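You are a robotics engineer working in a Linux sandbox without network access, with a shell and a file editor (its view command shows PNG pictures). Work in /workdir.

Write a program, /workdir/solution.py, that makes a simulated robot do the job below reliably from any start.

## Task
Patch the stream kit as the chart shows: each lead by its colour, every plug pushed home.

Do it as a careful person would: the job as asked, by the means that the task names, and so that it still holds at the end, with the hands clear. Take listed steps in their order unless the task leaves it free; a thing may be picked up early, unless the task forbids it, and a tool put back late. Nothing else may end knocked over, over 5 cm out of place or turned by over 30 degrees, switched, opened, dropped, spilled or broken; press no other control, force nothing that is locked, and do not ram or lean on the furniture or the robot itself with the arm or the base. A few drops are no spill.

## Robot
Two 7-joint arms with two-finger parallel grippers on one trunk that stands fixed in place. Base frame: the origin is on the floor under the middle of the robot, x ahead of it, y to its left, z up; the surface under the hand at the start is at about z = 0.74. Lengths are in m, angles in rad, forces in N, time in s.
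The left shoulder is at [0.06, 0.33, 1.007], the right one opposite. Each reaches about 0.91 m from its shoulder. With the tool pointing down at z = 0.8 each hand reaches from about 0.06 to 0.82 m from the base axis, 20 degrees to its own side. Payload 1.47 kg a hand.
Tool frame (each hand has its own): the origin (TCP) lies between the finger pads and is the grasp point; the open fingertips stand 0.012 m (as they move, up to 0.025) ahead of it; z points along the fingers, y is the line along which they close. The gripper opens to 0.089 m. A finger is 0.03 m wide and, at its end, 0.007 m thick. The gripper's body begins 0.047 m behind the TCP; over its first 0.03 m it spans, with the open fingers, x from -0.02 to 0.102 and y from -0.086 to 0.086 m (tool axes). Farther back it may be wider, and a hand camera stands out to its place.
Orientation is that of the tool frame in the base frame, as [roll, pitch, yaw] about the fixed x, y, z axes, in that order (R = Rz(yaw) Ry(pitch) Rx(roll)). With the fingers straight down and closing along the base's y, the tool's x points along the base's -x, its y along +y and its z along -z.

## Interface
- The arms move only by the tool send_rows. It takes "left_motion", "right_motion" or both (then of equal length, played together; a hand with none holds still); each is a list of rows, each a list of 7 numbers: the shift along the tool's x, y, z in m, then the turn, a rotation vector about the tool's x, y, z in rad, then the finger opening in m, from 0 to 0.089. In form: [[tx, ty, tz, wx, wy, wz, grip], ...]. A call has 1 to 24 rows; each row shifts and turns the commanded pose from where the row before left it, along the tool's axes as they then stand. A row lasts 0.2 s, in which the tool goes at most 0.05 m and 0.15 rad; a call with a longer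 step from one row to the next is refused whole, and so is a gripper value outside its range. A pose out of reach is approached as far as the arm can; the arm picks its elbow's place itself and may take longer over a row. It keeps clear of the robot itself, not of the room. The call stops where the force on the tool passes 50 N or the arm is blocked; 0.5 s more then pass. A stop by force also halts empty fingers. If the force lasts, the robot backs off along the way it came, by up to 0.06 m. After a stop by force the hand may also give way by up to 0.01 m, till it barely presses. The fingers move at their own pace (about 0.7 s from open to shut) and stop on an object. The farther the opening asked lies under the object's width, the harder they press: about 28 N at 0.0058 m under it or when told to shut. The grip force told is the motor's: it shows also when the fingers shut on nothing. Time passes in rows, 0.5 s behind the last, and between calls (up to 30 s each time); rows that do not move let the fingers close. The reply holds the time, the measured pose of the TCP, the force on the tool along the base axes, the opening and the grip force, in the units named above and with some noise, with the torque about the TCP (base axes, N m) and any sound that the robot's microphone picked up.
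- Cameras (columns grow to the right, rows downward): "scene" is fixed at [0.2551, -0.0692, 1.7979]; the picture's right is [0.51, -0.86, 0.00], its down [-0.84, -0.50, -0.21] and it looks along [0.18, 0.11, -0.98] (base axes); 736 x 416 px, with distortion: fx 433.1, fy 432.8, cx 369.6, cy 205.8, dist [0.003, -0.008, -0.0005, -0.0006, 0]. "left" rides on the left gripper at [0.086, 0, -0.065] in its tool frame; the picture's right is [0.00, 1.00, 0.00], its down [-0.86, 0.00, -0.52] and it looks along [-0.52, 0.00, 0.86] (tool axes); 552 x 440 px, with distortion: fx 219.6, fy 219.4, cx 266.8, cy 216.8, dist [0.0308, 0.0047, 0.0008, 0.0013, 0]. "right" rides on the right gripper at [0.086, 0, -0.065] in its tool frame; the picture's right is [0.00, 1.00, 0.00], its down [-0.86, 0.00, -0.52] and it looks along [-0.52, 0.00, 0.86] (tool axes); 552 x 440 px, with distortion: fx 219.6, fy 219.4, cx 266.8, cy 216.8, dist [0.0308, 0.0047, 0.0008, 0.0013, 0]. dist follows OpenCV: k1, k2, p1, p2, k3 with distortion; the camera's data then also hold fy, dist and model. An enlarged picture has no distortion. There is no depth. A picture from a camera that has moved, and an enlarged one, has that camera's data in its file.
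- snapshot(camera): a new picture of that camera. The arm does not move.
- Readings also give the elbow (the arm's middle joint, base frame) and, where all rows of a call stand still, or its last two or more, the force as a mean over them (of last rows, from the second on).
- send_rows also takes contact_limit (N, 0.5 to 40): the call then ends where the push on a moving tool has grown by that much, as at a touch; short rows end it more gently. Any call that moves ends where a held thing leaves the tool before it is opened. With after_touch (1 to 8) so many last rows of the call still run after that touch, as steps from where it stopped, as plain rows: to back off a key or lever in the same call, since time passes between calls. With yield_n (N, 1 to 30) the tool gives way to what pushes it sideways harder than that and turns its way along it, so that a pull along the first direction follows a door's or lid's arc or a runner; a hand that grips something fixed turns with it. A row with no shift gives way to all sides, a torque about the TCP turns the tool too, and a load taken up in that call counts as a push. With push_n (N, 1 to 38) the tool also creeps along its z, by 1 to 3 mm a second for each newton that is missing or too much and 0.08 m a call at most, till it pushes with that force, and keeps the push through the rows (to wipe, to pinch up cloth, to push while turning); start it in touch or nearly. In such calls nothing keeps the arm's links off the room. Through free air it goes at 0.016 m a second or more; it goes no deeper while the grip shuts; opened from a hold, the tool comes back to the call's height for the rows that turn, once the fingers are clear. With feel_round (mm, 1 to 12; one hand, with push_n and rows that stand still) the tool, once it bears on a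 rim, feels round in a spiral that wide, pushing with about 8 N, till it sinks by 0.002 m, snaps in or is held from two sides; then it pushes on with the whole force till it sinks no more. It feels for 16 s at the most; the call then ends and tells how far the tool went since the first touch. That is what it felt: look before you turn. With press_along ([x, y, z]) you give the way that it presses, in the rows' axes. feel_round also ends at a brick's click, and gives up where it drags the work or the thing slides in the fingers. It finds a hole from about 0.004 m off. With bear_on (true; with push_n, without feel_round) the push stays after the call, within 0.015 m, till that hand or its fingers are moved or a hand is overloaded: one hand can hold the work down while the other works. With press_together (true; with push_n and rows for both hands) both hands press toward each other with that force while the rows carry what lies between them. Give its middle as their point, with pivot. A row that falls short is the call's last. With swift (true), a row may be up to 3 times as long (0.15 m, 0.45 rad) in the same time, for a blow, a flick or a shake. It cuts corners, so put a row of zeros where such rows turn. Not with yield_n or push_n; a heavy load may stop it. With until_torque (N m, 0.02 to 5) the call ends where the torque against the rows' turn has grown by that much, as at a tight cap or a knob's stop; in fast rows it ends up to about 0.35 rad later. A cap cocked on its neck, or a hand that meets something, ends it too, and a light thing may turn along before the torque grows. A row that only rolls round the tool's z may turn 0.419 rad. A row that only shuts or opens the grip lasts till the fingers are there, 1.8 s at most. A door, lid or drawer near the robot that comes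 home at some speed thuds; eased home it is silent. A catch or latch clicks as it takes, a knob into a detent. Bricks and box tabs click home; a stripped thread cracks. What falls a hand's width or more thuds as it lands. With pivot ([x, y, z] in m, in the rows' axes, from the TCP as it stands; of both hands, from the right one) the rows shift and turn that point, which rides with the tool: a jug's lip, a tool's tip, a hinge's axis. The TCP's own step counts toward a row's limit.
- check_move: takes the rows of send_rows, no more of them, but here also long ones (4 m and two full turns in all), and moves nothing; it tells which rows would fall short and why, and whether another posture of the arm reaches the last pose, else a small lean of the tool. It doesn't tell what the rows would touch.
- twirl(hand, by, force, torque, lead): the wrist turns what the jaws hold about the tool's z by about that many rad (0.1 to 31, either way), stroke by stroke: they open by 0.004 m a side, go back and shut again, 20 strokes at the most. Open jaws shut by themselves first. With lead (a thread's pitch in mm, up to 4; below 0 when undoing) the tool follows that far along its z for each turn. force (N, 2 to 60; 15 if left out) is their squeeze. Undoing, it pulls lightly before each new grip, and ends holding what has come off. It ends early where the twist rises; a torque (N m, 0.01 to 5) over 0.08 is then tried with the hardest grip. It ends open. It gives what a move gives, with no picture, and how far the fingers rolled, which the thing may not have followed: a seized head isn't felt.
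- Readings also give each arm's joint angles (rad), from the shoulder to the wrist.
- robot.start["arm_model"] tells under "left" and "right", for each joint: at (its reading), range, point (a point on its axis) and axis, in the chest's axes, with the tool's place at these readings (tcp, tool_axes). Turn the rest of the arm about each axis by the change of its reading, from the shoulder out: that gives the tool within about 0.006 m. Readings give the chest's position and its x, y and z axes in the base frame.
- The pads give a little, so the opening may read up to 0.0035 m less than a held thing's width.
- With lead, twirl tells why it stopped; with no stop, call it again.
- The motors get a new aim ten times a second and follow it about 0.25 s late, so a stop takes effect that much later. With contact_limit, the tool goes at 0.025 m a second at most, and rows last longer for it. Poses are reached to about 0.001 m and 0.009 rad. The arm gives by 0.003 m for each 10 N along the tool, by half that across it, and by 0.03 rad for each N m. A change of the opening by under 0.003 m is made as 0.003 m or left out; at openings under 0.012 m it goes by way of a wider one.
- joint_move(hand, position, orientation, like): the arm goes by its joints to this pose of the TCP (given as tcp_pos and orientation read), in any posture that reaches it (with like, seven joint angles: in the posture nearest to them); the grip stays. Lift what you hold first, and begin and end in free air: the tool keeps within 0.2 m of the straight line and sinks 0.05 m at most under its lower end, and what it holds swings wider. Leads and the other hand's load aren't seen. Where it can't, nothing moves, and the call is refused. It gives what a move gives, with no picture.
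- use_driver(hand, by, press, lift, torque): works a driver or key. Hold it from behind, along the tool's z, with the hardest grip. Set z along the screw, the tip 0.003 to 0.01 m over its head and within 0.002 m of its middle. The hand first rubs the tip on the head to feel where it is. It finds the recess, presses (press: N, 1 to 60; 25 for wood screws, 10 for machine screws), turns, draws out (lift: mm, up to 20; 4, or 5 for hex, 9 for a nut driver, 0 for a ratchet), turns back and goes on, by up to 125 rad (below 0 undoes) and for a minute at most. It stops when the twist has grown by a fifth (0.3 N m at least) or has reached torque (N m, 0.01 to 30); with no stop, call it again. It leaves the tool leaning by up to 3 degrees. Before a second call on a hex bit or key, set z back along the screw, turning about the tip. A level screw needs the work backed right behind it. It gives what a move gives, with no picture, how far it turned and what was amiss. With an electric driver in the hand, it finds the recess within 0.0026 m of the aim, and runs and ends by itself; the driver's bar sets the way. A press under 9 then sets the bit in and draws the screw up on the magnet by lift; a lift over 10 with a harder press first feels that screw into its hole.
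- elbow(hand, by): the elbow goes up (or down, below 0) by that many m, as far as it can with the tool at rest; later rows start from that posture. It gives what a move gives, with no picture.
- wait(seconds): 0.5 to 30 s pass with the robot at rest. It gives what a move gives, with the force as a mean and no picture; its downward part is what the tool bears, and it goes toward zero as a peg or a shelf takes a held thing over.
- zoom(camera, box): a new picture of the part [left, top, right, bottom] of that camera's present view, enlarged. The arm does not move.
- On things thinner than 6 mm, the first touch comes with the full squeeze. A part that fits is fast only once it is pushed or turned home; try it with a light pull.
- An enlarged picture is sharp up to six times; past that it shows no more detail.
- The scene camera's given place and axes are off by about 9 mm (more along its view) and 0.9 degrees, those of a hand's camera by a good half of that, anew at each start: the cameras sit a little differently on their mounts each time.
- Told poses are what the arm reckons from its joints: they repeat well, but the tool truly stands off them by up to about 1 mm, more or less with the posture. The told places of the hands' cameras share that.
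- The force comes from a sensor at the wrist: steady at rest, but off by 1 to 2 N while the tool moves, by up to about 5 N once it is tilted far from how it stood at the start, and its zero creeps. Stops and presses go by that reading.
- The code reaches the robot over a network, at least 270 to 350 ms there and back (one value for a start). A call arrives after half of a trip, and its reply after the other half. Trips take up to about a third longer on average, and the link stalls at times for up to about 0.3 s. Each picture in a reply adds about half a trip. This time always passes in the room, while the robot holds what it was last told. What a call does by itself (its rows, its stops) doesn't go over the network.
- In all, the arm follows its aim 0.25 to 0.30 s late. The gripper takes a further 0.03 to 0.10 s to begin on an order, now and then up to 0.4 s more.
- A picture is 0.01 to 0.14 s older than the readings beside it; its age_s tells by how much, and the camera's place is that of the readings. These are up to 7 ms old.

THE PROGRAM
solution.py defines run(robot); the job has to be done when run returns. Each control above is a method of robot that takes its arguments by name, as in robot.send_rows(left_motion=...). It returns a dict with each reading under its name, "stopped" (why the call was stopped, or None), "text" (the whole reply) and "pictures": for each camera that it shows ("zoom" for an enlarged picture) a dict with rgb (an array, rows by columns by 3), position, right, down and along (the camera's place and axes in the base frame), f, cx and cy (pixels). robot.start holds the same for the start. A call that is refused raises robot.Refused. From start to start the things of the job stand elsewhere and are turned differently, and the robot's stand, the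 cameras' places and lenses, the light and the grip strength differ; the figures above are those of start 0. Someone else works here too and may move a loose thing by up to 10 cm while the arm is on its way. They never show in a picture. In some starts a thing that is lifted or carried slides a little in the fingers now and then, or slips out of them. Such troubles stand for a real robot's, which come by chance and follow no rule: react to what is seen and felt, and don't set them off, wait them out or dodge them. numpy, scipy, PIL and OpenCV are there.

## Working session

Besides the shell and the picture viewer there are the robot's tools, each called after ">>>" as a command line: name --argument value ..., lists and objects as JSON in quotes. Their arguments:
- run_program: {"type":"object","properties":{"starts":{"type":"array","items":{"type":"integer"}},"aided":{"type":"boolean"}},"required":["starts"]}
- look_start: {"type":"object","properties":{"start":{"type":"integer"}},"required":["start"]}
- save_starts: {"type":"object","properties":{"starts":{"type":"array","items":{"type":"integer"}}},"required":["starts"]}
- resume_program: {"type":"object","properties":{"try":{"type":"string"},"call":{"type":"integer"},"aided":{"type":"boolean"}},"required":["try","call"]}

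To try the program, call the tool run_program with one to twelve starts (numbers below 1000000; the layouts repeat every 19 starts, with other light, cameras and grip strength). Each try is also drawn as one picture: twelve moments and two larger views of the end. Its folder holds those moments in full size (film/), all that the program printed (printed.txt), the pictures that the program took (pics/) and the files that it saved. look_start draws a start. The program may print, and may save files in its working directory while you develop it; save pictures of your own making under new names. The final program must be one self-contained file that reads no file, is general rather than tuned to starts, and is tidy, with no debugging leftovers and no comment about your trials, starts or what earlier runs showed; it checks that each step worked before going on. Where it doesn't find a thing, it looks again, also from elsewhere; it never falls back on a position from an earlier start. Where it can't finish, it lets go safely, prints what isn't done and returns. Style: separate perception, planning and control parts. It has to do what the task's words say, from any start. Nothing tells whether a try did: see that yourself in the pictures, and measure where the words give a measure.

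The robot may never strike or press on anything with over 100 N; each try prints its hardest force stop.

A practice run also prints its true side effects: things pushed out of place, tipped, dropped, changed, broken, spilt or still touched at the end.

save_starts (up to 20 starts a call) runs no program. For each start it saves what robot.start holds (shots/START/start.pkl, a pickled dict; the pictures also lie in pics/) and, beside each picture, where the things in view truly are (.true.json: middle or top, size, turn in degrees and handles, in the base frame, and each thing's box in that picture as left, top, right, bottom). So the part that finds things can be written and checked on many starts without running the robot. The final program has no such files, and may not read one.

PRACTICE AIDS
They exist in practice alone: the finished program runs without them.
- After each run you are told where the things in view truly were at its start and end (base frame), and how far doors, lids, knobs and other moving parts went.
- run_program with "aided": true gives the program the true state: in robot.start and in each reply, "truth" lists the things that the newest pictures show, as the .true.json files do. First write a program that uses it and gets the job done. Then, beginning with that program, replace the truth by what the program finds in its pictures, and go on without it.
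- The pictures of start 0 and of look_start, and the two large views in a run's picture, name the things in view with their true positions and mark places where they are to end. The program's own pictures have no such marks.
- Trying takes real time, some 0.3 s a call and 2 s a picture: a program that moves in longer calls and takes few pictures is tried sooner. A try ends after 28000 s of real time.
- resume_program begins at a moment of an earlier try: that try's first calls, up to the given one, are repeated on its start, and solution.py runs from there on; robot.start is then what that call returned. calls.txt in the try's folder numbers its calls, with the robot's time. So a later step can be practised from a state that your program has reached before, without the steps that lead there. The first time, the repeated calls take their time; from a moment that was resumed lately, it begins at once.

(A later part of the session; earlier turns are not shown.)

```bash
cd /workdir; cat src/2_see.py
```

```text
# ======================================================================================
# Perception
# ======================================================================================

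def camera_pose(picture):
    return Pose(np.array(picture["position"]), np.column_stack([picture[k] for k in ("right", "down", "along")]))


def corrected(camera, correction):
    return Pose(camera.place(correction[:3]), camera.R @ turn(correction[3:]))


def pick_up(image, uv, outside=0.0):
    """The image's values at these pixel places, for any shape of array."""
    flat = uv.reshape(-1, 2).astype(np.float32)
    grid = np.resize(flat, (len(flat) // 1000 + 1, 1000, 2))
    values = cv2.remap(image, grid, None, cv2.INTER_LINEAR, borderValue=(outside,) * 3)
    return values.reshape(-1, *image.shape[2:])[:len(flat)].reshape(uv.shape[:-1] + image.shape[2:])


class View:
    """A picture without distortion, with the place of its camera."""

    def __init__(self, picture, correction):
        self.rgb = np.ascontiguousarray(picture["rgb"])
        self.told = camera_pose(picture)
        self.camera = corrected(self.told, correction)
        self.f = picture["f"]
        self.centre = np.array([picture["cx"], picture["cy"]])
        self._insides = {}

    def project(self, points):
        """Pixel places of the points, and the size of a pixel at each."""
        local = self.camera.local(points)
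        pixel = np.maximum(local[..., 2], 0.01) / self.f
        return self.centre + local[..., :2] / pixel[..., None], pixel

    def shows(self, points, border=0):
        uv = self.project(points)[0]
        return np.all((uv > border) & (uv < np.array(self.rgb.shape[1::-1]) - 1 - border), axis=-1)

    def onto(self, uv, z):
        """Where the rays through these pixels reach the height z."""
        rays = np.concatenate([(uv - self.centre) / self.f, np.ones_like(uv[..., :1])], -1) @ self.camera.R.T
        return self.camera.p + rays * ((z - self.camera.p[2]) / np.minimum(rays[..., 2], -0.01))[..., None]

    def mask(self, colour):
        smooth = cv2.GaussianBlur(self.rgb.astype(np.float32), (0, 0), 0.7)
        hue, saturation, value = cv2.split(cv2.cvtColor(smooth, cv2.COLOR_RGB2HSV))
        low, high, least = COLOURS[colour]
        tinted = (hue - low) % 360 < high - low
        plain = (tinted & (saturation > least) & (saturation * value > 18)).astype(np.uint8)
        window = np.ones((int(self.f / 60) * 2 + 1,) * 2, np.uint8)
        gleam = tinted & (value > 0.95 * cv2.dilate(value * plain, window))
        return plain | (cv2.morphologyEx(plain, cv2.MORPH_CLOSE, window) & gleam)

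    def inside(self, colour, kit):
        """For each pixel, how many pixels deep it lies in a lead of this colour (below 0 outside)."""
        if colour not in self._insides:
            mask = self.mask(colour)
            if colour == "blue":
                case = kit.place(box_corners([(np.array(ENCODER) + [-3, 3] * 3) * MM]))
                if self.camera.local(case)[:, 2].min() > 0.02:
                    cv2.fillConvexPoly(mask, cv2.convexHull(self.project(case)[0].astype(np.int32)), 0)
            within, without = (np.minimum(cv2.distanceTransform(m, cv2.DIST_L2, 5), 200) for m in (mask, 1 - mask))
            self._insides[colour] = within - without + 0.5 - mask
        return self._insides[colour]

    def depth_in(self, colour, kit, points):
        """How deep, in metres, each point appears to lie in a lead of this colour."""
        uv, pixel = self.project(points)
        return pick_up(self.inside(colour, kit), uv, outside=-10) * pixel


# ---- The kit ----

def rim_outline(shape):
    """Points on the bright rim of a socket, and the outward normals there."""
    if not shape.keyed:
        normals = np.array([level(a)[:2] for a in np.arange(0, 360, 15) * DEG])
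        return 4.15 * MM * normals, normals
    sides = [((s, t), (s, 0)) for s in (-1, 1) for t in np.linspace(-0.8, 0.8, 7)]
    sides += [((t, s), (0, s)) for s in (-1, 1) for t in np.linspace(-0.8, 0.8, 5)]
    points, normals = np.array(sides).transpose(1, 0, 2)
    return points * [5.1 * MM, 6.9 * MM], normals


def find_socket(view, name, guess, reach):
    """The socket's mouth at the height of the guess, found by its rim, or None."""
    if not view.shows(guess, border=12):
        return None
    cell, across = 0.15 * MM, 0.8 * MM
    n, pad = int(reach / cell), int(9 * MM / cell)
    offsets = np.arange(-n - pad, n + pad + 1) * cell
    ground = guess + np.stack(np.meshgrid(offsets, offsets, [0.0], indexing="ij"), -1)[:, :, 0]
    grey = np.log(view.rgb.mean(2, dtype=np.float32) + 20)
    patch = cv2.remap(grey, view.project(ground)[0].astype(np.float32), None, cv2.INTER_CUBIC,
                      borderMode=cv2.BORDER_REPLICATE)
    patch = cv2.GaussianBlur(patch, (0, 0), 1.0)

    def moved(by):
        return cv2.getRectSubPix(patch, (2 * n + 1,) * 2, tuple(map(float, n + pad + by[::-1] / cell)))

    points, normals = rim_outline(shape_for(name))
    ridge = 0
    for point, normal in zip(points, normals):
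        on, outer, inner = moved(point), moved(point + across * normal), moved(point - across * normal)
        ridge += (np.tanh((on - np.maximum(outer, inner)) / 0.04) + (on - (outer + inner) / 2) / 2) / len(points)
    i, j = np.unravel_index(ridge.argmax(), ridge.shape)
    say('      socket', name, round(float(ridge[i, j]), 2), (np.array([i, j]) - n) * cell / MM)  #D
    if ridge[i, j] < 0.4 or min(i, j) < 2 or max(i, j) > 2 * n - 2:
        return None
    peak = [i + summit(*ridge[i - 1:i + 2, j]), j + summit(*ridge[i, j - 1:j + 2]), n]
    return guess + (np.array(peak) - n) * cell


def summit(before, top, after):
    """Where, between its neighbours, the parabola through three values peaks."""
    return 0.5 * (before - after) / np.minimum(before - 2 * top + after, -1e-9)


def encoder_guesses(view, top):
    """Rough places of ENCODER IN, from blue patches of about the encoder's size, the likeliest first."""
    cell = 2 * MM
    offsets = np.arange(-0.4, 0.4, cell)
    ground = np.stack(np.meshgrid(view.camera.p[0] + offsets, view.camera.p[1] + offsets, [top],
                                  indexing="ij"), -1)[:, :, 0]
    blue = pick_up(view.mask("blue"), view.project(ground)[0])
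    blue = cv2.morphologyEx(blue, cv2.MORPH_OPEN, np.ones((4, 4), np.uint8))
    blue = cv2.morphologyEx(blue, cv2.MORPH_CLOSE, np.ones((15, 15), np.uint8))
    blue = cv2.morphologyEx(blue, cv2.MORPH_OPEN, np.ones((21, 21), np.uint8))
    count, labels = cv2.connectedComponents(blue)
    patches = sorted((ground[labels == i] for i in range(1, count)), key=len, reverse=True)
    middle = np.array(ENCODER).reshape(3, 2).mean(1) * [MM, MM, 0]
    return [patch.mean(0) - middle for patch in patches if len(patch) * cell ** 2 < 0.025]


def adjust(sightings, kit):
    """The kit's place and the camera's correction that best explain the (view, socket, spot) sightings."""
    rays = [unit(view.camera.local(spot)) for view, _, spot in sightings]

    def unpack(x):
        return Kit(kit.p + x[:3], kit.R @ turn(x[3] * UP)), x[4:]

    def misses(x):
        trial, correction = unpack(x)
        off = [np.cross(corrected(view.told, correction).local(trial.socket(name)), ray)
               for (view, name, _), ray in zip(sightings, rays)]
        return np.concatenate([*off, 0.01 * x]) / MM

    fit = least_squares(misses, np.zeros(10), loss="soft_l1", f_scale=0.3, x_scale=MM)
    return *unpack(fit.x), np.median(np.linalg.norm(fit.fun[:-10].reshape(-1, 3), axis=1)) * MM


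def pinpoint(views, name, guess):
    """The socket's mouth where the rays from these views meet, drawn a little toward the guess."""
    weight, total, seen = np.eye(3), guess.copy(), 0
    for view in views:
        spot = find_socket(view, name, guess, 4 * MM)
        if spot is not None:
            ray = unit(spot - view.camera.p)
            across = 30 * (np.eye(3) - np.outer(ray, ray))
            weight, total, seen = weight + across, total + across @ spot, seen + 1
    return np.linalg.solve(weight, total), seen


# ---- Leads ----

def in_work_zone(kit, points):
    """Whether a lead can be there: before or on the devices, not in them and not behind them."""
    local = kit.local(points)
    near = (local[:, 0] > -0.40) & (local[:, 0] < 0.045) & (local[:, 1] > -0.55) & (local[:, 1] < 0.95)
    return near & (box_distance(local, np.array(KIT_SOLIDS) * MM) > 0)


def from_posts(kit, filled, points):
    """How far the points are from the plugs that stand in these sockets."""
    posts = [Plug("", kit.socket(name), UP).distance(points, 0, 45 * MM) for name in filled]
    return np.min(posts + [np.ones(points.shape[:-1])], 0)


def spine_pixels(view, colour, kit):
    """Pixels along the middle of everything of this colour, with their depth inside it."""
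    inside = view.inside(colour, kit)
    rows, columns = np.nonzero((inside > 0.9) & (inside > cv2.dilate(inside, np.ones((3, 3))) - 0.45))
    return np.column_stack([columns, rows]).astype(float), inside[rows, columns]


def thick_spots(view, colour, kit, filled):
    """Rough places of this colour's loose plugs from one view, as though they lay on the table."""
    uv, depth = spine_pixels(view, colour, kit)
    points = view.onto(uv, kit.table + GRIP_RADIUS)
    radii = depth * view.project(points)[1]
    local = kit.local(points)
    keep = (radii > 4.3 * MM) & (radii < 16 * MM) & (local[:, 0] < 0.055) & (local[:, 0] > -0.45)
    keep &= from_posts(kit, filled, view.onto(uv, kit.p[2] + 20 * MM)) > 16 * MM
    return spread(points[keep], radii[keep], 25 * MM)


def spread(points, merits, apart):
    """The best points that keep this far from each other."""
    kept = []
    for point in points[np.argsort(-merits)]:
        if all(np.linalg.norm(point - other) > apart for other in kept):
            kept.append(point)
    return kept


def trace(views, colour, kit):
    """Points on this colour's lead, with its radius there, where the views agree on the height."""
    heights = np.r_[np.arange(2, 30, 1.5), np.arange(30, 210, 2.0)] * MM
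    found = []
    for view in views:
        uv, depth = spine_pixels(view, colour, kit)
        every = max(2, len(uv) // 600)
        uv, depth = uv[::every], depth[::every]
        if not len(uv):
            continue
        points = view.onto(uv[:, None], kit.table + heights)
        radii = depth[:, None] * view.project(points)[1]
        votes = [np.clip(other.depth_in(colour, kit, points) / radii + 0.3, 0, 1.3)
                 for other in views if other is not view]
        needed = np.where(heights < 14 * MM, 0.95, 1.6)
        merit = np.where(sum(votes) > needed, sum(votes) - 2 * heights, 0)
        rows, best = np.arange(len(uv)), merit.argmax(1)
        found.append(np.column_stack([points[rows, best], radii[rows, best]])[merit[rows, best] > 0])
    found = np.concatenate(found + [np.zeros((0, 4))])
    found = found[in_work_zone(kit, found[:, :3]) & (found[:, 3] > 1 * MM) & (found[:, 3] < 16 * MM)]
    return found[:, :3], found[:, 3]


def plug_stencil(shape):
    """Places (along, across, toward the camera) with weights: above 0 where the plug shows its colour."""
    end = shape.coloured / MM
    wide = 10.3 if shape.keyed else 9.0
    stations = np.linspace(3, end - 3, 5)
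    groups = [
        (0.30, [(s, side, 4.5) for s in stations for side in (-6, 6)]),
        (0.10, [(s, side, 6.5) for s in (2.5, end / 2, end - 1.5) for side in (-3, 3)]),
        (0.12, [(s, 0, 0) for s in (-4, -7, -10, -14)]),
        (-0.22, [(s, side, 0) for s in stations for side in (-wide, wide)]),
        (-0.08, [(-4.5, side, 0) for side in (-7, 7)]),
        (-0.08, [(end + 2, side, 6.5) for side in (-3, 3)]),
        (-0.10, [(end + s, 0, 3) for s in (5, 8, 12)])]
    places = np.array([place for _, group in groups for place in group]) * MM
    return places, np.array([weight / len(group) for weight, group in groups for _ in group])


def plug_match(view, colour, kit, rears, axes):
    """How well a plug at each of these poses explains the view, from -1 to 1."""
    places, weights = plug_stencil(shape_of(colour))
    across = unit(np.cross(axes, view.camera.p - rears))
    frames = np.stack([axes, across, np.cross(across, axes)], 1)
    return np.tanh(view.depth_in(colour, kit, rears[:, None] + places @ frames) / (1.0 * MM)) @ weights


def climb(merit, start, spreads, rounds=9):
    """The arguments near the start with the highest merit, by ever narrower random sampling."""
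    random = np.random.default_rng(0)
    best, cover = np.array(start, float), np.diag(np.square(spreads))
    for _ in range(rounds):
        trials = random.multivariate_normal(best, cover, 240)
        elite = trials[np.argsort(-merit(trials))[:24]]
        cover = 0.3 * cover + 0.7 * (elite - best).T @ (elite - best) / len(elite)
        best = elite.mean(0)
    return best, merit(best[None])[0]


def fit_plug(views, kit, guess, shift, rise, swing):
    """The plug near the guess that suits the views best; it may shift, rise and swing by about so much."""
    half = guess.shape.coloured / 2
    across = unit(np.cross(UP + [1e-3, 0, 0], guess.axis))
    swings = np.array([across, np.cross(guess.axis, across)])

    def poses(x):
        axes = unit(guess.axis + x[:, 3:] @ swings)
        return guess.middle + x[:, :3] - half * axes, axes

    def merit(x):
        rears, axes = poses(x)
        lowest = rears[:, 2] + np.minimum(axes[:, 2] * GRIP_LENGTH, 0) - GRIP_RADIUS * np.hypot(*axes.T[:2])
        sunk = np.maximum(kit.table - 0.5 * MM - lowest, 0) / (20 * MM)
        return np.mean([plug_match(view, guess.colour, kit, rears, axes) for view in views], 0) - sunk

    best, score = climb(merit, np.zeros(5), [shift, shift, rise, swing, swing * rise / shift])
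    rears, axes = poses(best[None])
    return Plug(guess.colour, rears[0], axes[0], score)


def find_plugs(views, colour, kit, points, radii):
    """The plugs of one colour, grown from the thick places of its traced lead."""
    half = shape_of(colour).coloured / 2
    axes = np.array([np.cos(e) * level(a) + np.sin(e) * UP
                     for e in np.array([0, -25, 25, -55, 55, -80, 80]) * DEG for a in np.arange(0, 360, 10) * DEG])
    axes, behind = np.tile(axes, (5, 1)), np.repeat(half + np.linspace(-7, 7, 5) * MM, len(axes))
    thick = radii > 4.3 * MM
    fits = []
    for seed in spread(points[thick], np.minimum(radii[thick], 7 * MM) - 0.05 * points[thick, 2], 9 * MM)[:14]:
        if any(plug.score > 0.65 and plug.distance(seed, 0, 2 * half) < 6 * MM for plug in fits):
            continue
        rears = seed - behind[:, None] * axes
        best = np.argmax(sum(plug_match(view, colour, kit, rears, axes) for view in views))
        forward = Plug(colour, rears[best], axes[best])
        backward = Plug(colour, forward.at(2 * half), -forward.axis)
        fits += [fit_plug(views, kit, guess, 3 * MM, 3 * MM, 0.15) for guess in (forward, backward)]
    plugs = []
    for plug in sorted(fits, key=lambda fit: -fit.score):
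        if plug.score > 0.4 and all(other.distance(plug.middle, 0, 2 * half) > 11 * MM for other in plugs):
            plugs.append(plug)
    return plugs[:2]


class Survey:
    """The loose plugs and the cords that some views of one place show."""

    def __init__(self, views, kit, filled):
        self.views, self.kit = views, kit
        self.plugs, self.cords = [], {}
        for colour in COLOURS:
            points, radii = trace(views, colour, kit)
            free = from_posts(kit, filled, points) > 14 * MM
            for plug in find_plugs(views, colour, kit, points[free], radii[free]):
                if from_posts(kit, filled, plug.middle) > 14 * MM:
                    self.plugs.append(plug)
                    points = points[plug.distance(points, -8 * MM, GRIP_LENGTH) > 10 * MM]
            self.cords[colour] = points[np.unique(np.round(points / (2 * MM)), axis=0, return_index=True)[1]]

    def cord_behind(self, plug, step):
        """Evenly spaced points along the plug's cord, as far as it can be followed."""
        cord, path, course = self.cords[plug.colour], [plug.at(-BOOT_LENGTH)], -plug.axis
        while len(path) * step < CORD_LENGTH / 2:
            offsets = cord - path[-1]
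            distances = np.linalg.norm(offsets, axis=1)
            ahead = (distances > step / 2) & (distances < 4 * step) & (offsets @ course > 0.72 * distances)
            if not ahead.any():
                break
            onward = unit(offsets[ahead & (distances < distances[ahead].min() + step)].mean(0))
            path.append(path[-1] + step * onward)
            course = unit(course + 1.5 * onward)


def standing_plug(view, kit, socket, colour):
    """The plug that stands in this socket, or None."""
    def poses(x):
        axes = unit(x * [1, 1, 0] - UP)
        return socket - axes * (GRIP_LENGTH + x[:, 2:]), axes

    def merit(x):
        return plug_match(view, colour, kit, *poses(x)) - 6 * np.square(x[:, :2]).sum(1)

    upright = np.arange(-2, 28)[:, None] * MM * UP
    best, score = climb(merit, upright[merit(upright).argmax()], [0.03, 0.03, 1.5 * MM])
    rears, axes = poses(best[None])
    say('      standing', colour, round(score, 2), best * [57, 57, 1000])  #D
    return Plug(colour, rears[0], axes[0], score) if score > 0.35 else None


def cords_across(view, kit, socket):
    """The colours of the cords that lie where a plug would meet the top around this socket."""
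    ring = socket + CORD_RADIUS * UP + 9.5 * MM * np.array([level(a) for a in np.arange(0, 360, 10) * DEG])
    return [colour for colour in COLOURS if np.sum(view.depth_in(colour, kit, ring) > 0.3 * MM) > 1]
```

```bash
cd /workdir; cat src/3_hold.py; cat src/4_plan.py
```

```text
# ---- The plug in the fingers ----

def held_edges(shape, nose_width):
    """A plug's edges as places (along, across, toward the camera): those that run along it, and those across."""
    def sides(first, last, n):
        return [np.linspace(np.multiply(first, [1, side, 1]), np.multiply(last, [1, side, 1]), n) for side in (-1, 1)]

    def bar(s, half, out, n):
        return np.linspace((s, -half, out), (s, half, out), n)

    def arc(s, radius, span, n):
        angles = np.linspace(-span, span, n) * DEG
        return np.column_stack([np.full(n, s), radius * np.sin(angles), radius * np.cos(angles)])

    along = sides((-1, 4.11, 0), (-9, 2.99, 0), 7)
    across = [arc(-10, 2.85, 50, 5), *sides((0.05, 4.9, 0), (0.05, 6.0, 0), 4)]
    if shape.keyed:
        w, t = nose_width / 2, (sum(NOSE) - nose_width) / 2
        along += sides((34, w, t), (40, w, t), 9)
        across += [bar(29.6, 4, 6.7, 9), bar(43, w - 2.2, t - 1.8, 9)]
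    else:
        along += sides((35, 3.175, 0), (56, 3.175, 0), 7) + sides((23, 7.5, 0.4), (29, 7.5, 0.4), 3)
        across += [arc(24, 7.5, 45, 9), arc(30, 7.4, 45, 9), arc(60, 1.9, 40, 9)]
    return np.concatenate(along) * MM, np.concatenate(across) * MM


def edge_maps(view, blur):
    """How sharp the upright and the level edges of the picture are, each relative to its surroundings."""
    maps = []
    for dx, dy in ((1, 0), (0, 1)):
        smooth = cv2.GaussianBlur(view.rgb.astype(np.float32), (0, 0), sigmaX=blur if dx else 2.5,
                                  sigmaY=blur if dy else 2.5)
        slope = np.linalg.norm(cv2.Sobel(smooth, cv2.CV_32F, dx, dy, ksize=1), axis=2) * blur
        maps.append(slope / (cv2.dilate(slope, np.ones((1 + 16 * dy, 1 + 16 * dx))) + 4))
    return maps


def measure_held(view, hand, guess):
    """The held plug in the tool frame, and whether a keyed nose has its wide side across the jaws."""
    side = np.array([0.0, 1.0, 0.0])
    axis = unit(guess.axis * [1, 0, 1])
    frame = np.array([axis, side, np.cross(side, axis)])
    spreads = np.array([8 * MM, 0.6 * MM, 3 * MM, 1.5 * DEG, 8 * DEG])

    def poses(x):
        axes = unit(axis + x[:, 3:] @ frame[1:])
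        return guess.middle * [1, 0, 1] + x[:, :3] @ frame - axes * guess.shape.coloured / 2, axes

    def merit(x, maps, edges):
        rears, axes = poses(x)
        across = unit(side - axes[:, 1:2] * axes)
        frames = np.stack([axes, across, np.cross(across, axes)], 1)
        sharpness = [pick_up(image, view.project(hand.place(rears[:, None] + places @ frames))[0]).mean(1)
                     for image, places in zip(maps, edges)]
        return np.mean(sharpness, 0) - 0.015 * np.square(x / spreads).sum(1)

    coarse, fine = edge_maps(view, 2.0), edge_maps(view, 0.8)
    grid = np.array(list(product(np.arange(-14, 14.1, 0.6) * MM, np.array([-0.6, 0, 0.6]) * MM,
                                 np.arange(-6, 6.1, 2) * MM, [0], np.arange(-18, 18.1, 3) * DEG)))
    fits = []
    for nose_width in NOSE if guess.shape.keyed else NOSE[:1]:
        edges = held_edges(guess.shape, nose_width)
        x = grid[merit(grid, coarse, edges).argmax()]
        x, _ = climb(lambda trials: merit(trials, coarse, edges), x, [0.8 * MM, 0.4 * MM, 1.5 * MM, DEG, 2 * DEG])
        x, score = climb(lambda trials: merit(trials, fine, edges), x, [0.5 * MM, 0.2 * MM, MM, 0.5 * DEG, DEG], 12)
        rears, axes = poses(x[None])
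        fits.append((Plug(guess.colour, rears[0], axes[0], score), nose_width == max(NOSE)))
    return max(fits, key=lambda fit: fit[0].score)


# ======================================================================================
# Planning
# ======================================================================================

RELEASE_OPENING = 22 * MM
CAP_OPENING = 24 * MM
APPROACH = 0.16 * UP
AWKWARD = 3.0  # the cost of a plan above which laying the plug elsewhere is considered


class Chain:
    """An arm's kinematics, for many postures at once."""

    def __init__(self, model, chest):
        self.at = np.array(model["at"])
        self.low, self.high = np.array(model["range"]).T
        self.low[5] = 0.31  # the arm keeps its wrist bent
        points = chest.place(np.array([*model["point"], model["tcp"]]))
        self.shoulder, self.links = points[0], np.diff(points, axis=0)
        self.axes = unit(np.array(model["axis"]) @ chest.R.T)
        self.tool = chest.R @ np.array(model["tool_axes"]).T
        self.skews = np.array([np.cross(np.eye(3), axis) for axis in self.axes])

    def forward(self, q):
        """Tool places, tool axes, joint places and joint axes."""
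        angles = (q - self.at)[..., None, None]
        turns = np.eye(3) + np.sin(angles) * self.skews + (1 - np.cos(angles)) * (self.skews @ self.skews)
        p, R = np.tile(self.shoulder, (len(q), 1)), np.tile(np.eye(3), (len(q), 1, 1))
        joints, axes = [], []
        for i, link in enumerate(self.links):
            joints.append(p)
            axes.append(R @ self.axes[i])
            R = R @ turns[:, i]
            p = p + R @ link
        return p, R @ self.tool, np.stack(joints, 1), np.stack(axes, 1)

    def solve(self, pose, q, rounds):
        """Postures for the pose, grown from q, and their room to the joint limits (below 0: none)."""
        for i in range(rounds):
            p, R, joints, axes = self.forward(q)
            error = np.c_[pose.p - p, 0.15 * np.cross(R, pose.R, axis=-2).sum(-1)]
            jacobian = np.concatenate([np.cross(axes, p[:, None] - joints), 0.3 * axes], 2)
            inverse = jacobian @ np.linalg.inv(jacobian.transpose(0, 2, 1) @ jacobian + 1e-4 * np.eye(6))
            ease = np.maximum(0, self.low + 0.5 - q) - np.maximum(0, q - self.high + 0.5)
            ease = (ease - 0.06 * q * [1, 0, 1, 0, 1, 0, 0]) * (i < rounds - 3)
            step = ease + np.einsum("nij,nj->ni", inverse, error - np.einsum("nij,ni->nj", jacobian, ease))
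            q = np.clip(q + step / np.maximum(1, np.abs(step).max(1, keepdims=True) / 0.35), self.low, self.high)
        p, R, joints, _ = self.forward(q)
        reached = np.linalg.norm(pose.p - p, axis=1) + 0.1 * np.linalg.norm(pose.R - R, axis=(1, 2)) < 3 * MM
        elbow_up = joints[:, 3, 2] > self.shoulder[2] + 0.03
        return q, np.where(reached & elbow_up, np.minimum(q - self.low, self.high - q).min(1), -1)

    def postures(self, pose, near):
        """Distinct postures for the pose; roomy ones and those like the near one come first."""
        bearing = azimuth_of(pose.p - self.shoulder) * self.axes[0, 2]
        seeds = [(bearing + swing, 0, -swing, 2.1, roll, 1.3, twist)
                 for swing, roll, twist in product((-0.8, 0.8), (-0.9, 0.9), (-2.4, -0.8, 0.8, 2.4))]
        q, room = self.solve(pose, np.array([near, *seeds]), 36)
        cost = strain(room) + 0.12 * np.abs(q - near).sum(1)
        kept = []
        for i in np.argsort(cost):
            if room[i] > 0.02 and all(np.abs(q[i] - other).max() > 0.5 for other in kept):
                kept.append(q[i])
        return np.array(kept).reshape(-1, 7)

    def follow(self, poses, q):
        """The least room to the joint limits along the poses, for each starting posture."""
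        least = np.full(len(q), np.inf)
        for pose in poses:
            q, room = self.solve(pose, q, 9)
            least = np.minimum(least, room)
        return least


def strain(room):
    """The cost of coming this near to a joint limit."""
    return np.where(room > 0.02, 12 * np.maximum(0, 0.35 - room) ** 2, np.inf)


class Bench:
    """What stands firm: table, devices, chart and the plugs in their sockets."""

    def __init__(self, kit, filled):
        self.kit = kit
        posts = [(-8, 8, SOCKET_Y[name] - 8, SOCKET_Y[name] + 8, 0, 42) for name in filled]
        self.solids = np.array(KIT_SOLIDS + posts) * MM
        chart_x = CHART_FOOT + CHART_LEAN * (CHART_TOP + DEVICE_HEIGHT)
        lines = [np.linspace((chart_x, -0.4, CHART_TOP), (chart_x, 0.8, CHART_TOP), 80)]
        for corners in box_corners(self.solids).reshape(-1, 8, 3):
            for a, b in ((0, 1), (2, 3), (4, 5), (6, 7), (1, 3), (3, 7), (7, 5), (5, 1)):
                count = 2 + int(np.linalg.norm(corners[a] - corners[b]) / (5 * MM))
                lines.append(np.linspace(corners[a], corners[b], count))
        self.edges = kit.place(np.concatenate(lines))

    def distance(self, points):
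        """How far the points are from the devices, the seated plugs and the chart."""
        local = self.kit.local(points)
        before_chart = CHART_FOOT + CHART_LEAN * (local[:, 2] + DEVICE_HEIGHT) - local[:, 0]
        return np.minimum(box_distance(local, self.solids), np.maximum(before_chart, local[:, 2] - CHART_TOP))

    def floor_under(self, point):
        """The height of the table or of the device that carries something at this point."""
        local = self.kit.local(point)
        over_device = box_distance(local[None] * [1, 1, 0] - MM * UP, np.array(KIT_SOLIDS) * MM)[0] < 8 * MM
        return self.kit.p[2] if over_device and local[2] > -2 * MM else self.kit.table

    def clearance(self, pose, opening):
        """How far the hand keeps from everything firm; the fingertips may come down to the table."""
        boxes = hand_boxes(opening)
        corners = box_corners(boxes)
        corners = pose.place(np.stack([corners, corners * [1, -1, 1]], 1).reshape(-1, 3))
        gaps = [self.distance(corners).min(), corners[32:, 2].min() - self.kit.table]
        near = self.edges[np.linalg.norm(self.edges - pose.place(-0.12 * UP), axis=1) < 0.2]
        return min(gaps + [hand_distance(pose, boxes, near).min(initial=1.0)])


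def fingertip_height(pose):
    return pose.place(FINGER_HEEL * [[1, 1, 1], [-1, 1, 1]])[:, 2].min()


def hand_distance(pose, boxes, points):
    local = pose.local(points)
    local[:, 1] = np.abs(local[:, 1])
    return box_distance(local, boxes)


def tightness(gap, wanted):
    """A cost that grows as a gap falls below the wanted one, and forbids a collision."""
    return np.inf if gap < 1 * MM else 1.5 * max(0, 1 - gap / wanted) ** 2


def viewpoint(target, back, side, distance, heading, mount):
    """The hand's pose that looks at the target from this far, above the fingers in the picture.

    The camera stands off the vertical by the angle back along the heading and by side to its left.
    """
    offset = unit(UP + np.tan(back) * level(heading) + np.tan(side) * level(heading + 90 * DEG))
    R = tool_axes(heading, back - 11 * DEG)
    return Pose(target + distance * offset - R @ mount.p, R)


class Clutter:
    """The loose plugs and cords around a plug, leaving out the stretch of its own cord that is given."""

    def __init__(self, survey, target, own_cord=()):
        balls = [(plug.at(s), GRIP_RADIUS if s < GRIP_LENGTH - 4 * MM else 4 * MM)
                 for plug in survey.plugs if plug is not target for s in np.arange(4 * MM, plug.shape.length, 4 * MM)]
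        self.balls = np.array([ball for ball, _ in balls]).reshape(-1, 3)
        self.radii = np.array([radius for _, radius in balls])
        own = survey.cords[target.colour]
        for point in own_cord:
            own = own[np.linalg.norm((own - point) * [1, 1, 0.5], axis=1) > 7 * MM]
        self.cords = np.concatenate([own] + [cord for colour, cord in survey.cords.items() if colour != target.colour])

    def cords_near(self, point, reach):
        return self.cords[np.linalg.norm(self.cords - point, axis=1) < reach]

    def plug_gap(self, pose, boxes):
        return (hand_distance(pose, boxes, self.balls) - self.radii).min(initial=1.0)

    def cord_count(self, pose, boxes, cords):
        return np.sum(np.clip((CORD_RADIUS + 0.7 * MM - hand_distance(pose, boxes, cords)) / (2 * MM), 0, 1))

    def finger_cost(self, entry, opening, shut, width):
        """For what the fingers land on, and what they sweep up as they close."""
        fingers, closed = hand_boxes(opening)[:2], hand_boxes(width + 3 * MM)[:1]
        way, cords = [entry.shifted(lift * MM * UP) for lift in (0, 6, 14, 25)], self.cords_near(shut.p, 0.06)
        gap = min(self.plug_gap(pose, fingers) for pose in way)
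        landed = max(self.cord_count(pose, fingers, cords) for pose in way)
        swept = self.cord_count(shut, closed, cords)
        return (tightness(min(gap, self.plug_gap(shut, closed) + 3 * MM) + 0.5 * MM, 5 * MM)
                + 3 * np.tanh(landed / 4) + 1.5 * np.tanh(swept / 4))

    def body_cost(self, pose, opening):
        """For the cords that the rest of the hand presses down on its way."""
        body, cords = hand_boxes(opening)[2:], self.cords_near(pose.p, 0.25)
        if self.plug_gap(pose, body) < 0:
            return np.inf
        return sum(0.4 * np.tanh(self.cord_count(pose.shifted(lift * MM * UP), body, cords) / 8)
                   for lift in (0, 15, 35, 60))


@dataclass(frozen=True)
class Grasp:
    """The open fingers come down at entry, and close on something this wide while the hand moves over to shut.

    Where they close on the cord, slack is the cord's length from there to the plug, which is taken as straight.
    """
    plug: Plug
    shut: Pose
    width: float = 2 * GRIP_RADIUS
    slack: float = 0.0
    entry: Pose = None
    opening: float = None
    cost: float = 0.0

    @property
    def held(self):
        """The plug in the tool frame, once the fingers have centred it."""
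        plug = self.plug.seen_from(self.shut)
        axis = unit(plug.axis * [1, 0, 1])
        return Plug(plug.colour, plug.at(7 * MM) * [1, 0, 1] - 7 * MM * axis, axis)

    @property
    def spot(self):
        return self.shut.place(FINGER_HEEL * [0, 0, 1])

    def following(self, plug):
        """The same grasp on the plug where it lies now."""
        swing = turn((azimuth_of(plug.axis) - azimuth_of(self.plug.axis)) * UP)
        old, new = self.plug.at(7 * MM), plug.at(7 * MM) * [1, 1, 0] + self.plug.at(7 * MM) * UP
        entry, shut = (Pose(new + swing @ (pose.p - old), swing @ pose.R) for pose in (self.entry, self.shut))
        return replace(self, plug=plug, entry=entry, shut=shut)


def with_entry(grasp, bench, clutter, extra):
    """The grasp with the cheapest opening and sideways offset for the fingers to come down; None if there is none."""
    best = replace(grasp, cost=np.inf)
    for play, offset, cost in [(18, 0, 0), (18, 4, 0.15), (18, -4, 0.15), (12, 0, 0.15), (12, 3, 0.4), (12, -3, 0.4),
                               (12, 4.3, 0.6), (12, -4.3, 0.6), (7, 0, 0.6), (6, 1.5, 0.9), (6, -1.5, 0.9)]:
        entry, opening = grasp.shut.shifted(offset * MM * grasp.shut.R[:, 1]), grasp.width + play * MM + extra
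        cost += grasp.cost
        if cost < best.cost:
            cost += tightness(bench.clearance(entry, opening), 6 * MM)
        if cost < best.cost:
            cost += clutter.finger_cost(entry, opening, grasp.shut, grasp.width)
        if cost < best.cost:
            best = replace(grasp, entry=entry, opening=opening, cost=cost)
    if np.isfinite(best.cost):
        best = replace(best, cost=best.cost + clutter.body_cost(best.entry, best.opening))
    return best if np.isfinite(best.cost) else None


def slanted_grasps(plug, survey, bench):
    """Grasps from behind, with the hand slanting down, from which the plug can go into a socket."""
    clutter, rise = Clutter(survey, plug), np.arcsin(plug.axis[2])
    for slant, skew in product(np.array([30, 37, 44, 52, 62]) * DEG, np.array([0, -15, 15]) * DEG):
        angle = slant + rise
        if not 22 * DEG < angle < 47 * DEG:
            continue
        R = tool_axes(azimuth_of(plug.axis) + skew, slant - 90 * DEG)
        toe = np.interp(angle, [30 * DEG, 45 * DEG], [24.5 * MM, 26 * MM])
        heel = plug.at(toe - 30 * MM * np.sin(angle)) - 5.8 * MM * unit(UP - plug.axis[2] * plug.axis)
        heel[2] = max(heel[2], bench.floor_under(heel) + 1.7 * MM)
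        grasp = Grasp(plug, Pose(heel - R @ FINGER_HEEL, R), cost=3 * abs(angle - 32 * DEG) + 3 * abs(skew))
        yield with_entry(grasp, bench, clutter, abs(skew) * 20 * MM)


def pinches(plug, survey, bench):
    """Grasps from above that serve to lay a plug somewhere else: across it, by its shoulders or by its cord."""
    step = 8 * MM
    cord = survey.cord_behind(plug, step)
    clutter = Clutter(survey, plug, cord)

    def pinch(lying, point, heading, lean, cost, width, slack=0.0, depth=9 * MM, extra=0.0):
        R = tool_axes(azimuth_of(lying.axis) + heading, lean)
        pose = Pose(point - R @ (FINGER_HEEL * [-0.6 * np.sign(lean), 0, 1]), R)
        height = max(point[2] - depth, bench.floor_under(point) + 1.1 * MM)
        grasp = Grasp(lying, pose.shifted((height - fingertip_height(pose)) * UP), width, slack, cost=cost)
        return with_entry(grasp, bench, clutter, extra)

    for about, lean in product((0, np.pi), (0, -0.45, 0.45)):
        yield pinch(plug, plug.middle, about, lean, 0.3 * abs(lean), 2 * GRIP_RADIUS)
    if abs(plug.axis[2]) < 0.2:
        for about, aside in product((-np.pi / 2, np.pi / 2), (0, -9 * MM, 9 * MM)):
            point = plug.at(GRIP_LENGTH / 2) + aside * unit(np.cross(UP, plug.axis))
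            yield pinch(plug, point, about, 0, 0.5 + 20 * abs(aside), GRIP_LENGTH, depth=-3.5 * MM)
    for i, about, lean, skew in product((2, 3, 4, 6, 8, 11, 15, 20), (0, np.pi), (0, -0.45, 0.45), (0, -0.4, 0.4)):
        if i + 1 < len(cord):
            course = level(azimuth_of(cord[i - 1] - cord[i + 1]))
            straight = Plug(plug.colour, cord[i] + (i * step + BOOT_LENGTH) * course, course)
            yield pinch(straight, cord[i], about + skew, lean, 0.9 + 9 * i * step + abs(skew) + 0.8 * abs(lean),
                        2 * CORD_RADIUS, i * step, extra=2 * MM + abs(skew) * 20 * MM)


def free_places(plug, survey, name, anchor):
    """Places (with their costs) where the plug would lie free and handy, its cord reaching to the anchor if any."""
    kit, clutter = survey.kit, Clutter(survey, plug, survey.cord_behind(plug, 8 * MM))
    places = []
    for x, dy, azimuth in product(np.arange(-0.09, -0.205, -0.0225), np.arange(-0.12, 0.13, 0.03), (75, 100, 125)):
        middle = kit.place(np.array([x, kit.local(plug.middle)[1] + dy, GRIP_RADIUS - DEVICE_HEIGHT]))
        axis = level(azimuth * DEG + kit.yaw)
        place = Plug(plug.colour, middle - axis * plug.shape.coloured / 2, axis)
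        if anchor is not None and np.linalg.norm(place.rear - anchor) > 0.7 * CORD_LENGTH:
            continue
        crowding = [np.clip(1 - place.distance(points, -0.04, 0.06).min(initial=1.0) / room, 0, 1)
                    for points, room in ((clutter.balls, 0.04), (clutter.cords, 0.03))]
        unseen = np.mean([not view.shows(middle, 20) for view in survey.views])
        places.append((place, 4 * crowding[0] + 2 * crowding[1] + unseen + 2 * np.linalg.norm(middle - plug.middle)
                       + 0.5 * np.linalg.norm(axis - plug.axis) + abs(middle[1] - kit.socket(name)[1])
                       + 6 * max(0, x + 0.125)))
    return sorted(places, key=lambda option: option[1])


def laying_way(start, grasp, place, kit):
    """Poses that lay the grasped plug at the place; one that hangs by its cord is drawn out backward."""
    down = grasp.following(place).shut
    above_plug = 0 if grasp.slack else fingertip_height(grasp.shut) - grasp.plug.middle[2] + GRIP_RADIUS
    down = down.shifted((kit.table + max(above_plug + 0.5 * MM, 1.5 * MM) - fingertip_height(down)) * UP)
    lift = min(0.06 + 0.8 * grasp.slack, 0.16)
    return [start.shifted(lift * UP), down.shifted(lift * (UP + 0.6 * place.axis * (grasp.slack > 0))), down]


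def upright(held, heading, tip):
    """The hand's pose in which the held plug points straight down with its tip at this place."""
    R = tool_axes(heading, np.arctan2(held.axis[0], held.axis[2]))
    R = turn(np.cross(R @ held.axis, -UP)) @ R
    return Pose(tip - R @ held.tip, R)


def home_depth(shape):
    return shape.length - GRIP_LENGTH


def backed_off(pose):
    """Where the opened fingers have left an upright plug."""
    return pose.shifted(28 * MM * level(azimuth_of(pose.R[:, 0])) + 22 * MM * UP)


def along(way, step, angle):
    return [pose for a, b in zip(way, way[1:]) for pose in a.way_to(b, step, angle)]


def carry_way(start, held, heading, name, bench):
    """Poses that bring the held plug from the start to just before and above its socket, or None.

    The plug crosses high over the other cords, and in such a way that its own cord trails in front of the row.
    """
    kit, socket = bench.kit, bench.kit.socket(name)
    x, y, _ = kit.local(start.place(held.middle)) - kit.local(socket)
    stops = [(-0.02, y, 0.1), (-0.02, 0, 0.1)] if y > 0.04 else [(min(x, -0.08), y, 0.1), (-0.08, 0, 0.1)]
    risen = start.shifted(max(0, socket[2] + 0.09 - fingertip_height(start)) * UP)
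    way = [risen] + [upright(held, heading, socket + kit.R @ stop) for stop in (*stops, (-0.03, 0, 0.04))]
    gaps = [min(bench.clearance(pose, 2 * GRIP_RADIUS), bench.distance(pose.place(held.tip)[None])[0])
            for pose in along(way, 0.04, 0.25)]
    return way if min(gaps) > 8 * MM else None


def routes(start, held, name, bench, wide=False):
    """The headings in which the hand can bring the held plug home and let go, with their costs and ways.

    A keyed plug has its wide side along the row; wide tells whether that side lies across the jaws.
    """
    if held.shape.keyed:
        headings = {180: 0} if wide else {90: 0, 270: 1}
    else:
        headings = {95: 0, 112: 0.1, 135: 0.3, 155: 0.6, 180: 0.9, 210: 1.2, 245: 1.5}
    tip, found = bench.kit.socket(name) - home_depth(held.shape) * UP, []
    for heading, cost in headings.items():
        heading = heading * DEG + bench.kit.yaw
        home = upright(held, heading, tip + 3 * MM * UP)
        gap = min(bench.clearance(pose, RELEASE_OPENING) for pose in (home, backed_off(home), home.shifted(0.04 * UP)))
        way = carry_way(start, held, heading, name, bench) if gap > 3 * MM else None
        if way is not None:
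            found.append((heading, cost + tightness(gap - 2 * MM, 7 * MM), [start, *way, home]))
    return found


def cap_poses(plug, bench):
    """Poses, the roomiest first, in which the nearly closed fingertips stand on the rear of an upright plug."""
    options = []
    for heading in np.array([95, 135, 180, 225, 265]) * DEG:
        R = tool_axes(heading + bench.kit.yaw, 14 * DEG)
        pose = Pose(plug.rear - R @ (FINGER_HEEL * [0.2, 0, 1]), R)
        beside, home = pose.shifted(-10 * MM * UP), pose.shifted((bench.kit.p[2] + GRIP_LENGTH - plug.rear[2]) * UP)
        gap = min(bench.clearance(passed, CAP_OPENING) for passed in (backed_off(beside), beside, home))
        options.append((tightness(gap, 12 * MM) + 0.1 * heading, pose))
    return [pose for cost, pose in sorted(options, key=lambda option: option[0]) if np.isfinite(cost)]


@dataclass(frozen=True)
class Plan:
    """Which arm takes the plug, how and in what posture; place is where it lays it, if not into the socket."""
    side: str
    grasp: Grasp
    posture: np.ndarray
    cost: float
    place: Plug = None


def plans_for(grasps, sequels, chains, postures):
    """Plans, the cheapest first, that follow a grasp up with one of its sequels (cost, poses, place)."""
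    plans = []
    for grasp in sorted(grasps, key=lambda grasp: grasp.cost)[:24]:
        if plans and grasp.cost > min(plan.cost for plan in plans) + 0.3:
            break
        options = list(sequels(grasp))
        for side, chain in chains.items() if options else ():
            q = chain.postures(grasp.entry.shifted(APPROACH), postures[side])
            for cost, way, place in options if len(q) else ():
                costs = grasp.cost + cost + strain(chain.follow([grasp.shut, *along(way, 0.1, 0.45)], q))
                costs += 0.8 * np.abs(grasp.shut.p[1] + way[-1].p[1] - 2 * chain.shoulder[1])
                if np.isfinite(costs.min()):
                    plans.append(Plan(side, grasp, q[costs.argmin()], costs.min(), place))
    return sorted(plans, key=lambda plan: plan.cost)


def choose_plans(survey, plugs, name, filled, tried, chains, postures):
    """Plans to take a plug straight to the socket or, where that is too awkward, to lay it free first."""
    kit, bench = survey.kit, Bench(survey.kit, filled)

    def untried(grasps):
        return [replace(grasp, cost=grasp.cost + 2 * sum(np.linalg.norm(grasp.spot - spot) < 12 * MM for spot in tried))
                for grasp in grasps if grasp is not None]

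    def to_socket(grasp):
        for wide in (False, True) if grasp.plug.shape.keyed else (False,):
            for _, cost, way in sorted(routes(grasp.shut, grasp.held, name, bench, wide), key=lambda route: route[1])[:4]:
                yield cost, way, None

    plans = plans_for(untried(grasp for plug in plugs for grasp in slanted_grasps(plug, survey, bench)),
                      to_socket, chains, postures)
    if plans and plans[0].cost < AWKWARD:
        return plans
    for plug in plugs:
        places = free_places(plug, survey, name, anchor_of(plug.colour, kit, filled))[:12]

        def to_table(grasp):
            ways = ((cost, [grasp.shut, *laying_way(grasp.shut, grasp, place, kit)], place) for place, cost in places)
            clear = (option for option in ways if all(bench.clearance(pose, grasp.opening) > 3 * MM
                                                      for pose in along(option[1][1:], 0.03, 0.3)))
            return [(2 + 0.5 * cost, way, place) for cost, way, place in islice(clear, 2)]

        plans += plans_for(untried(pinches(plug, survey, bench)), to_table, chains, postures)
    return sorted(plans, key=lambda plan: plan.cost)


def anchor_of(colour, kit, filled):
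    """Where this lead's cord is fixed, if one of its plugs is in."""
    return next((kit.socket(name) + 0.04 * UP for name in PATCH_CHART[colour] if name in filled), None)
```

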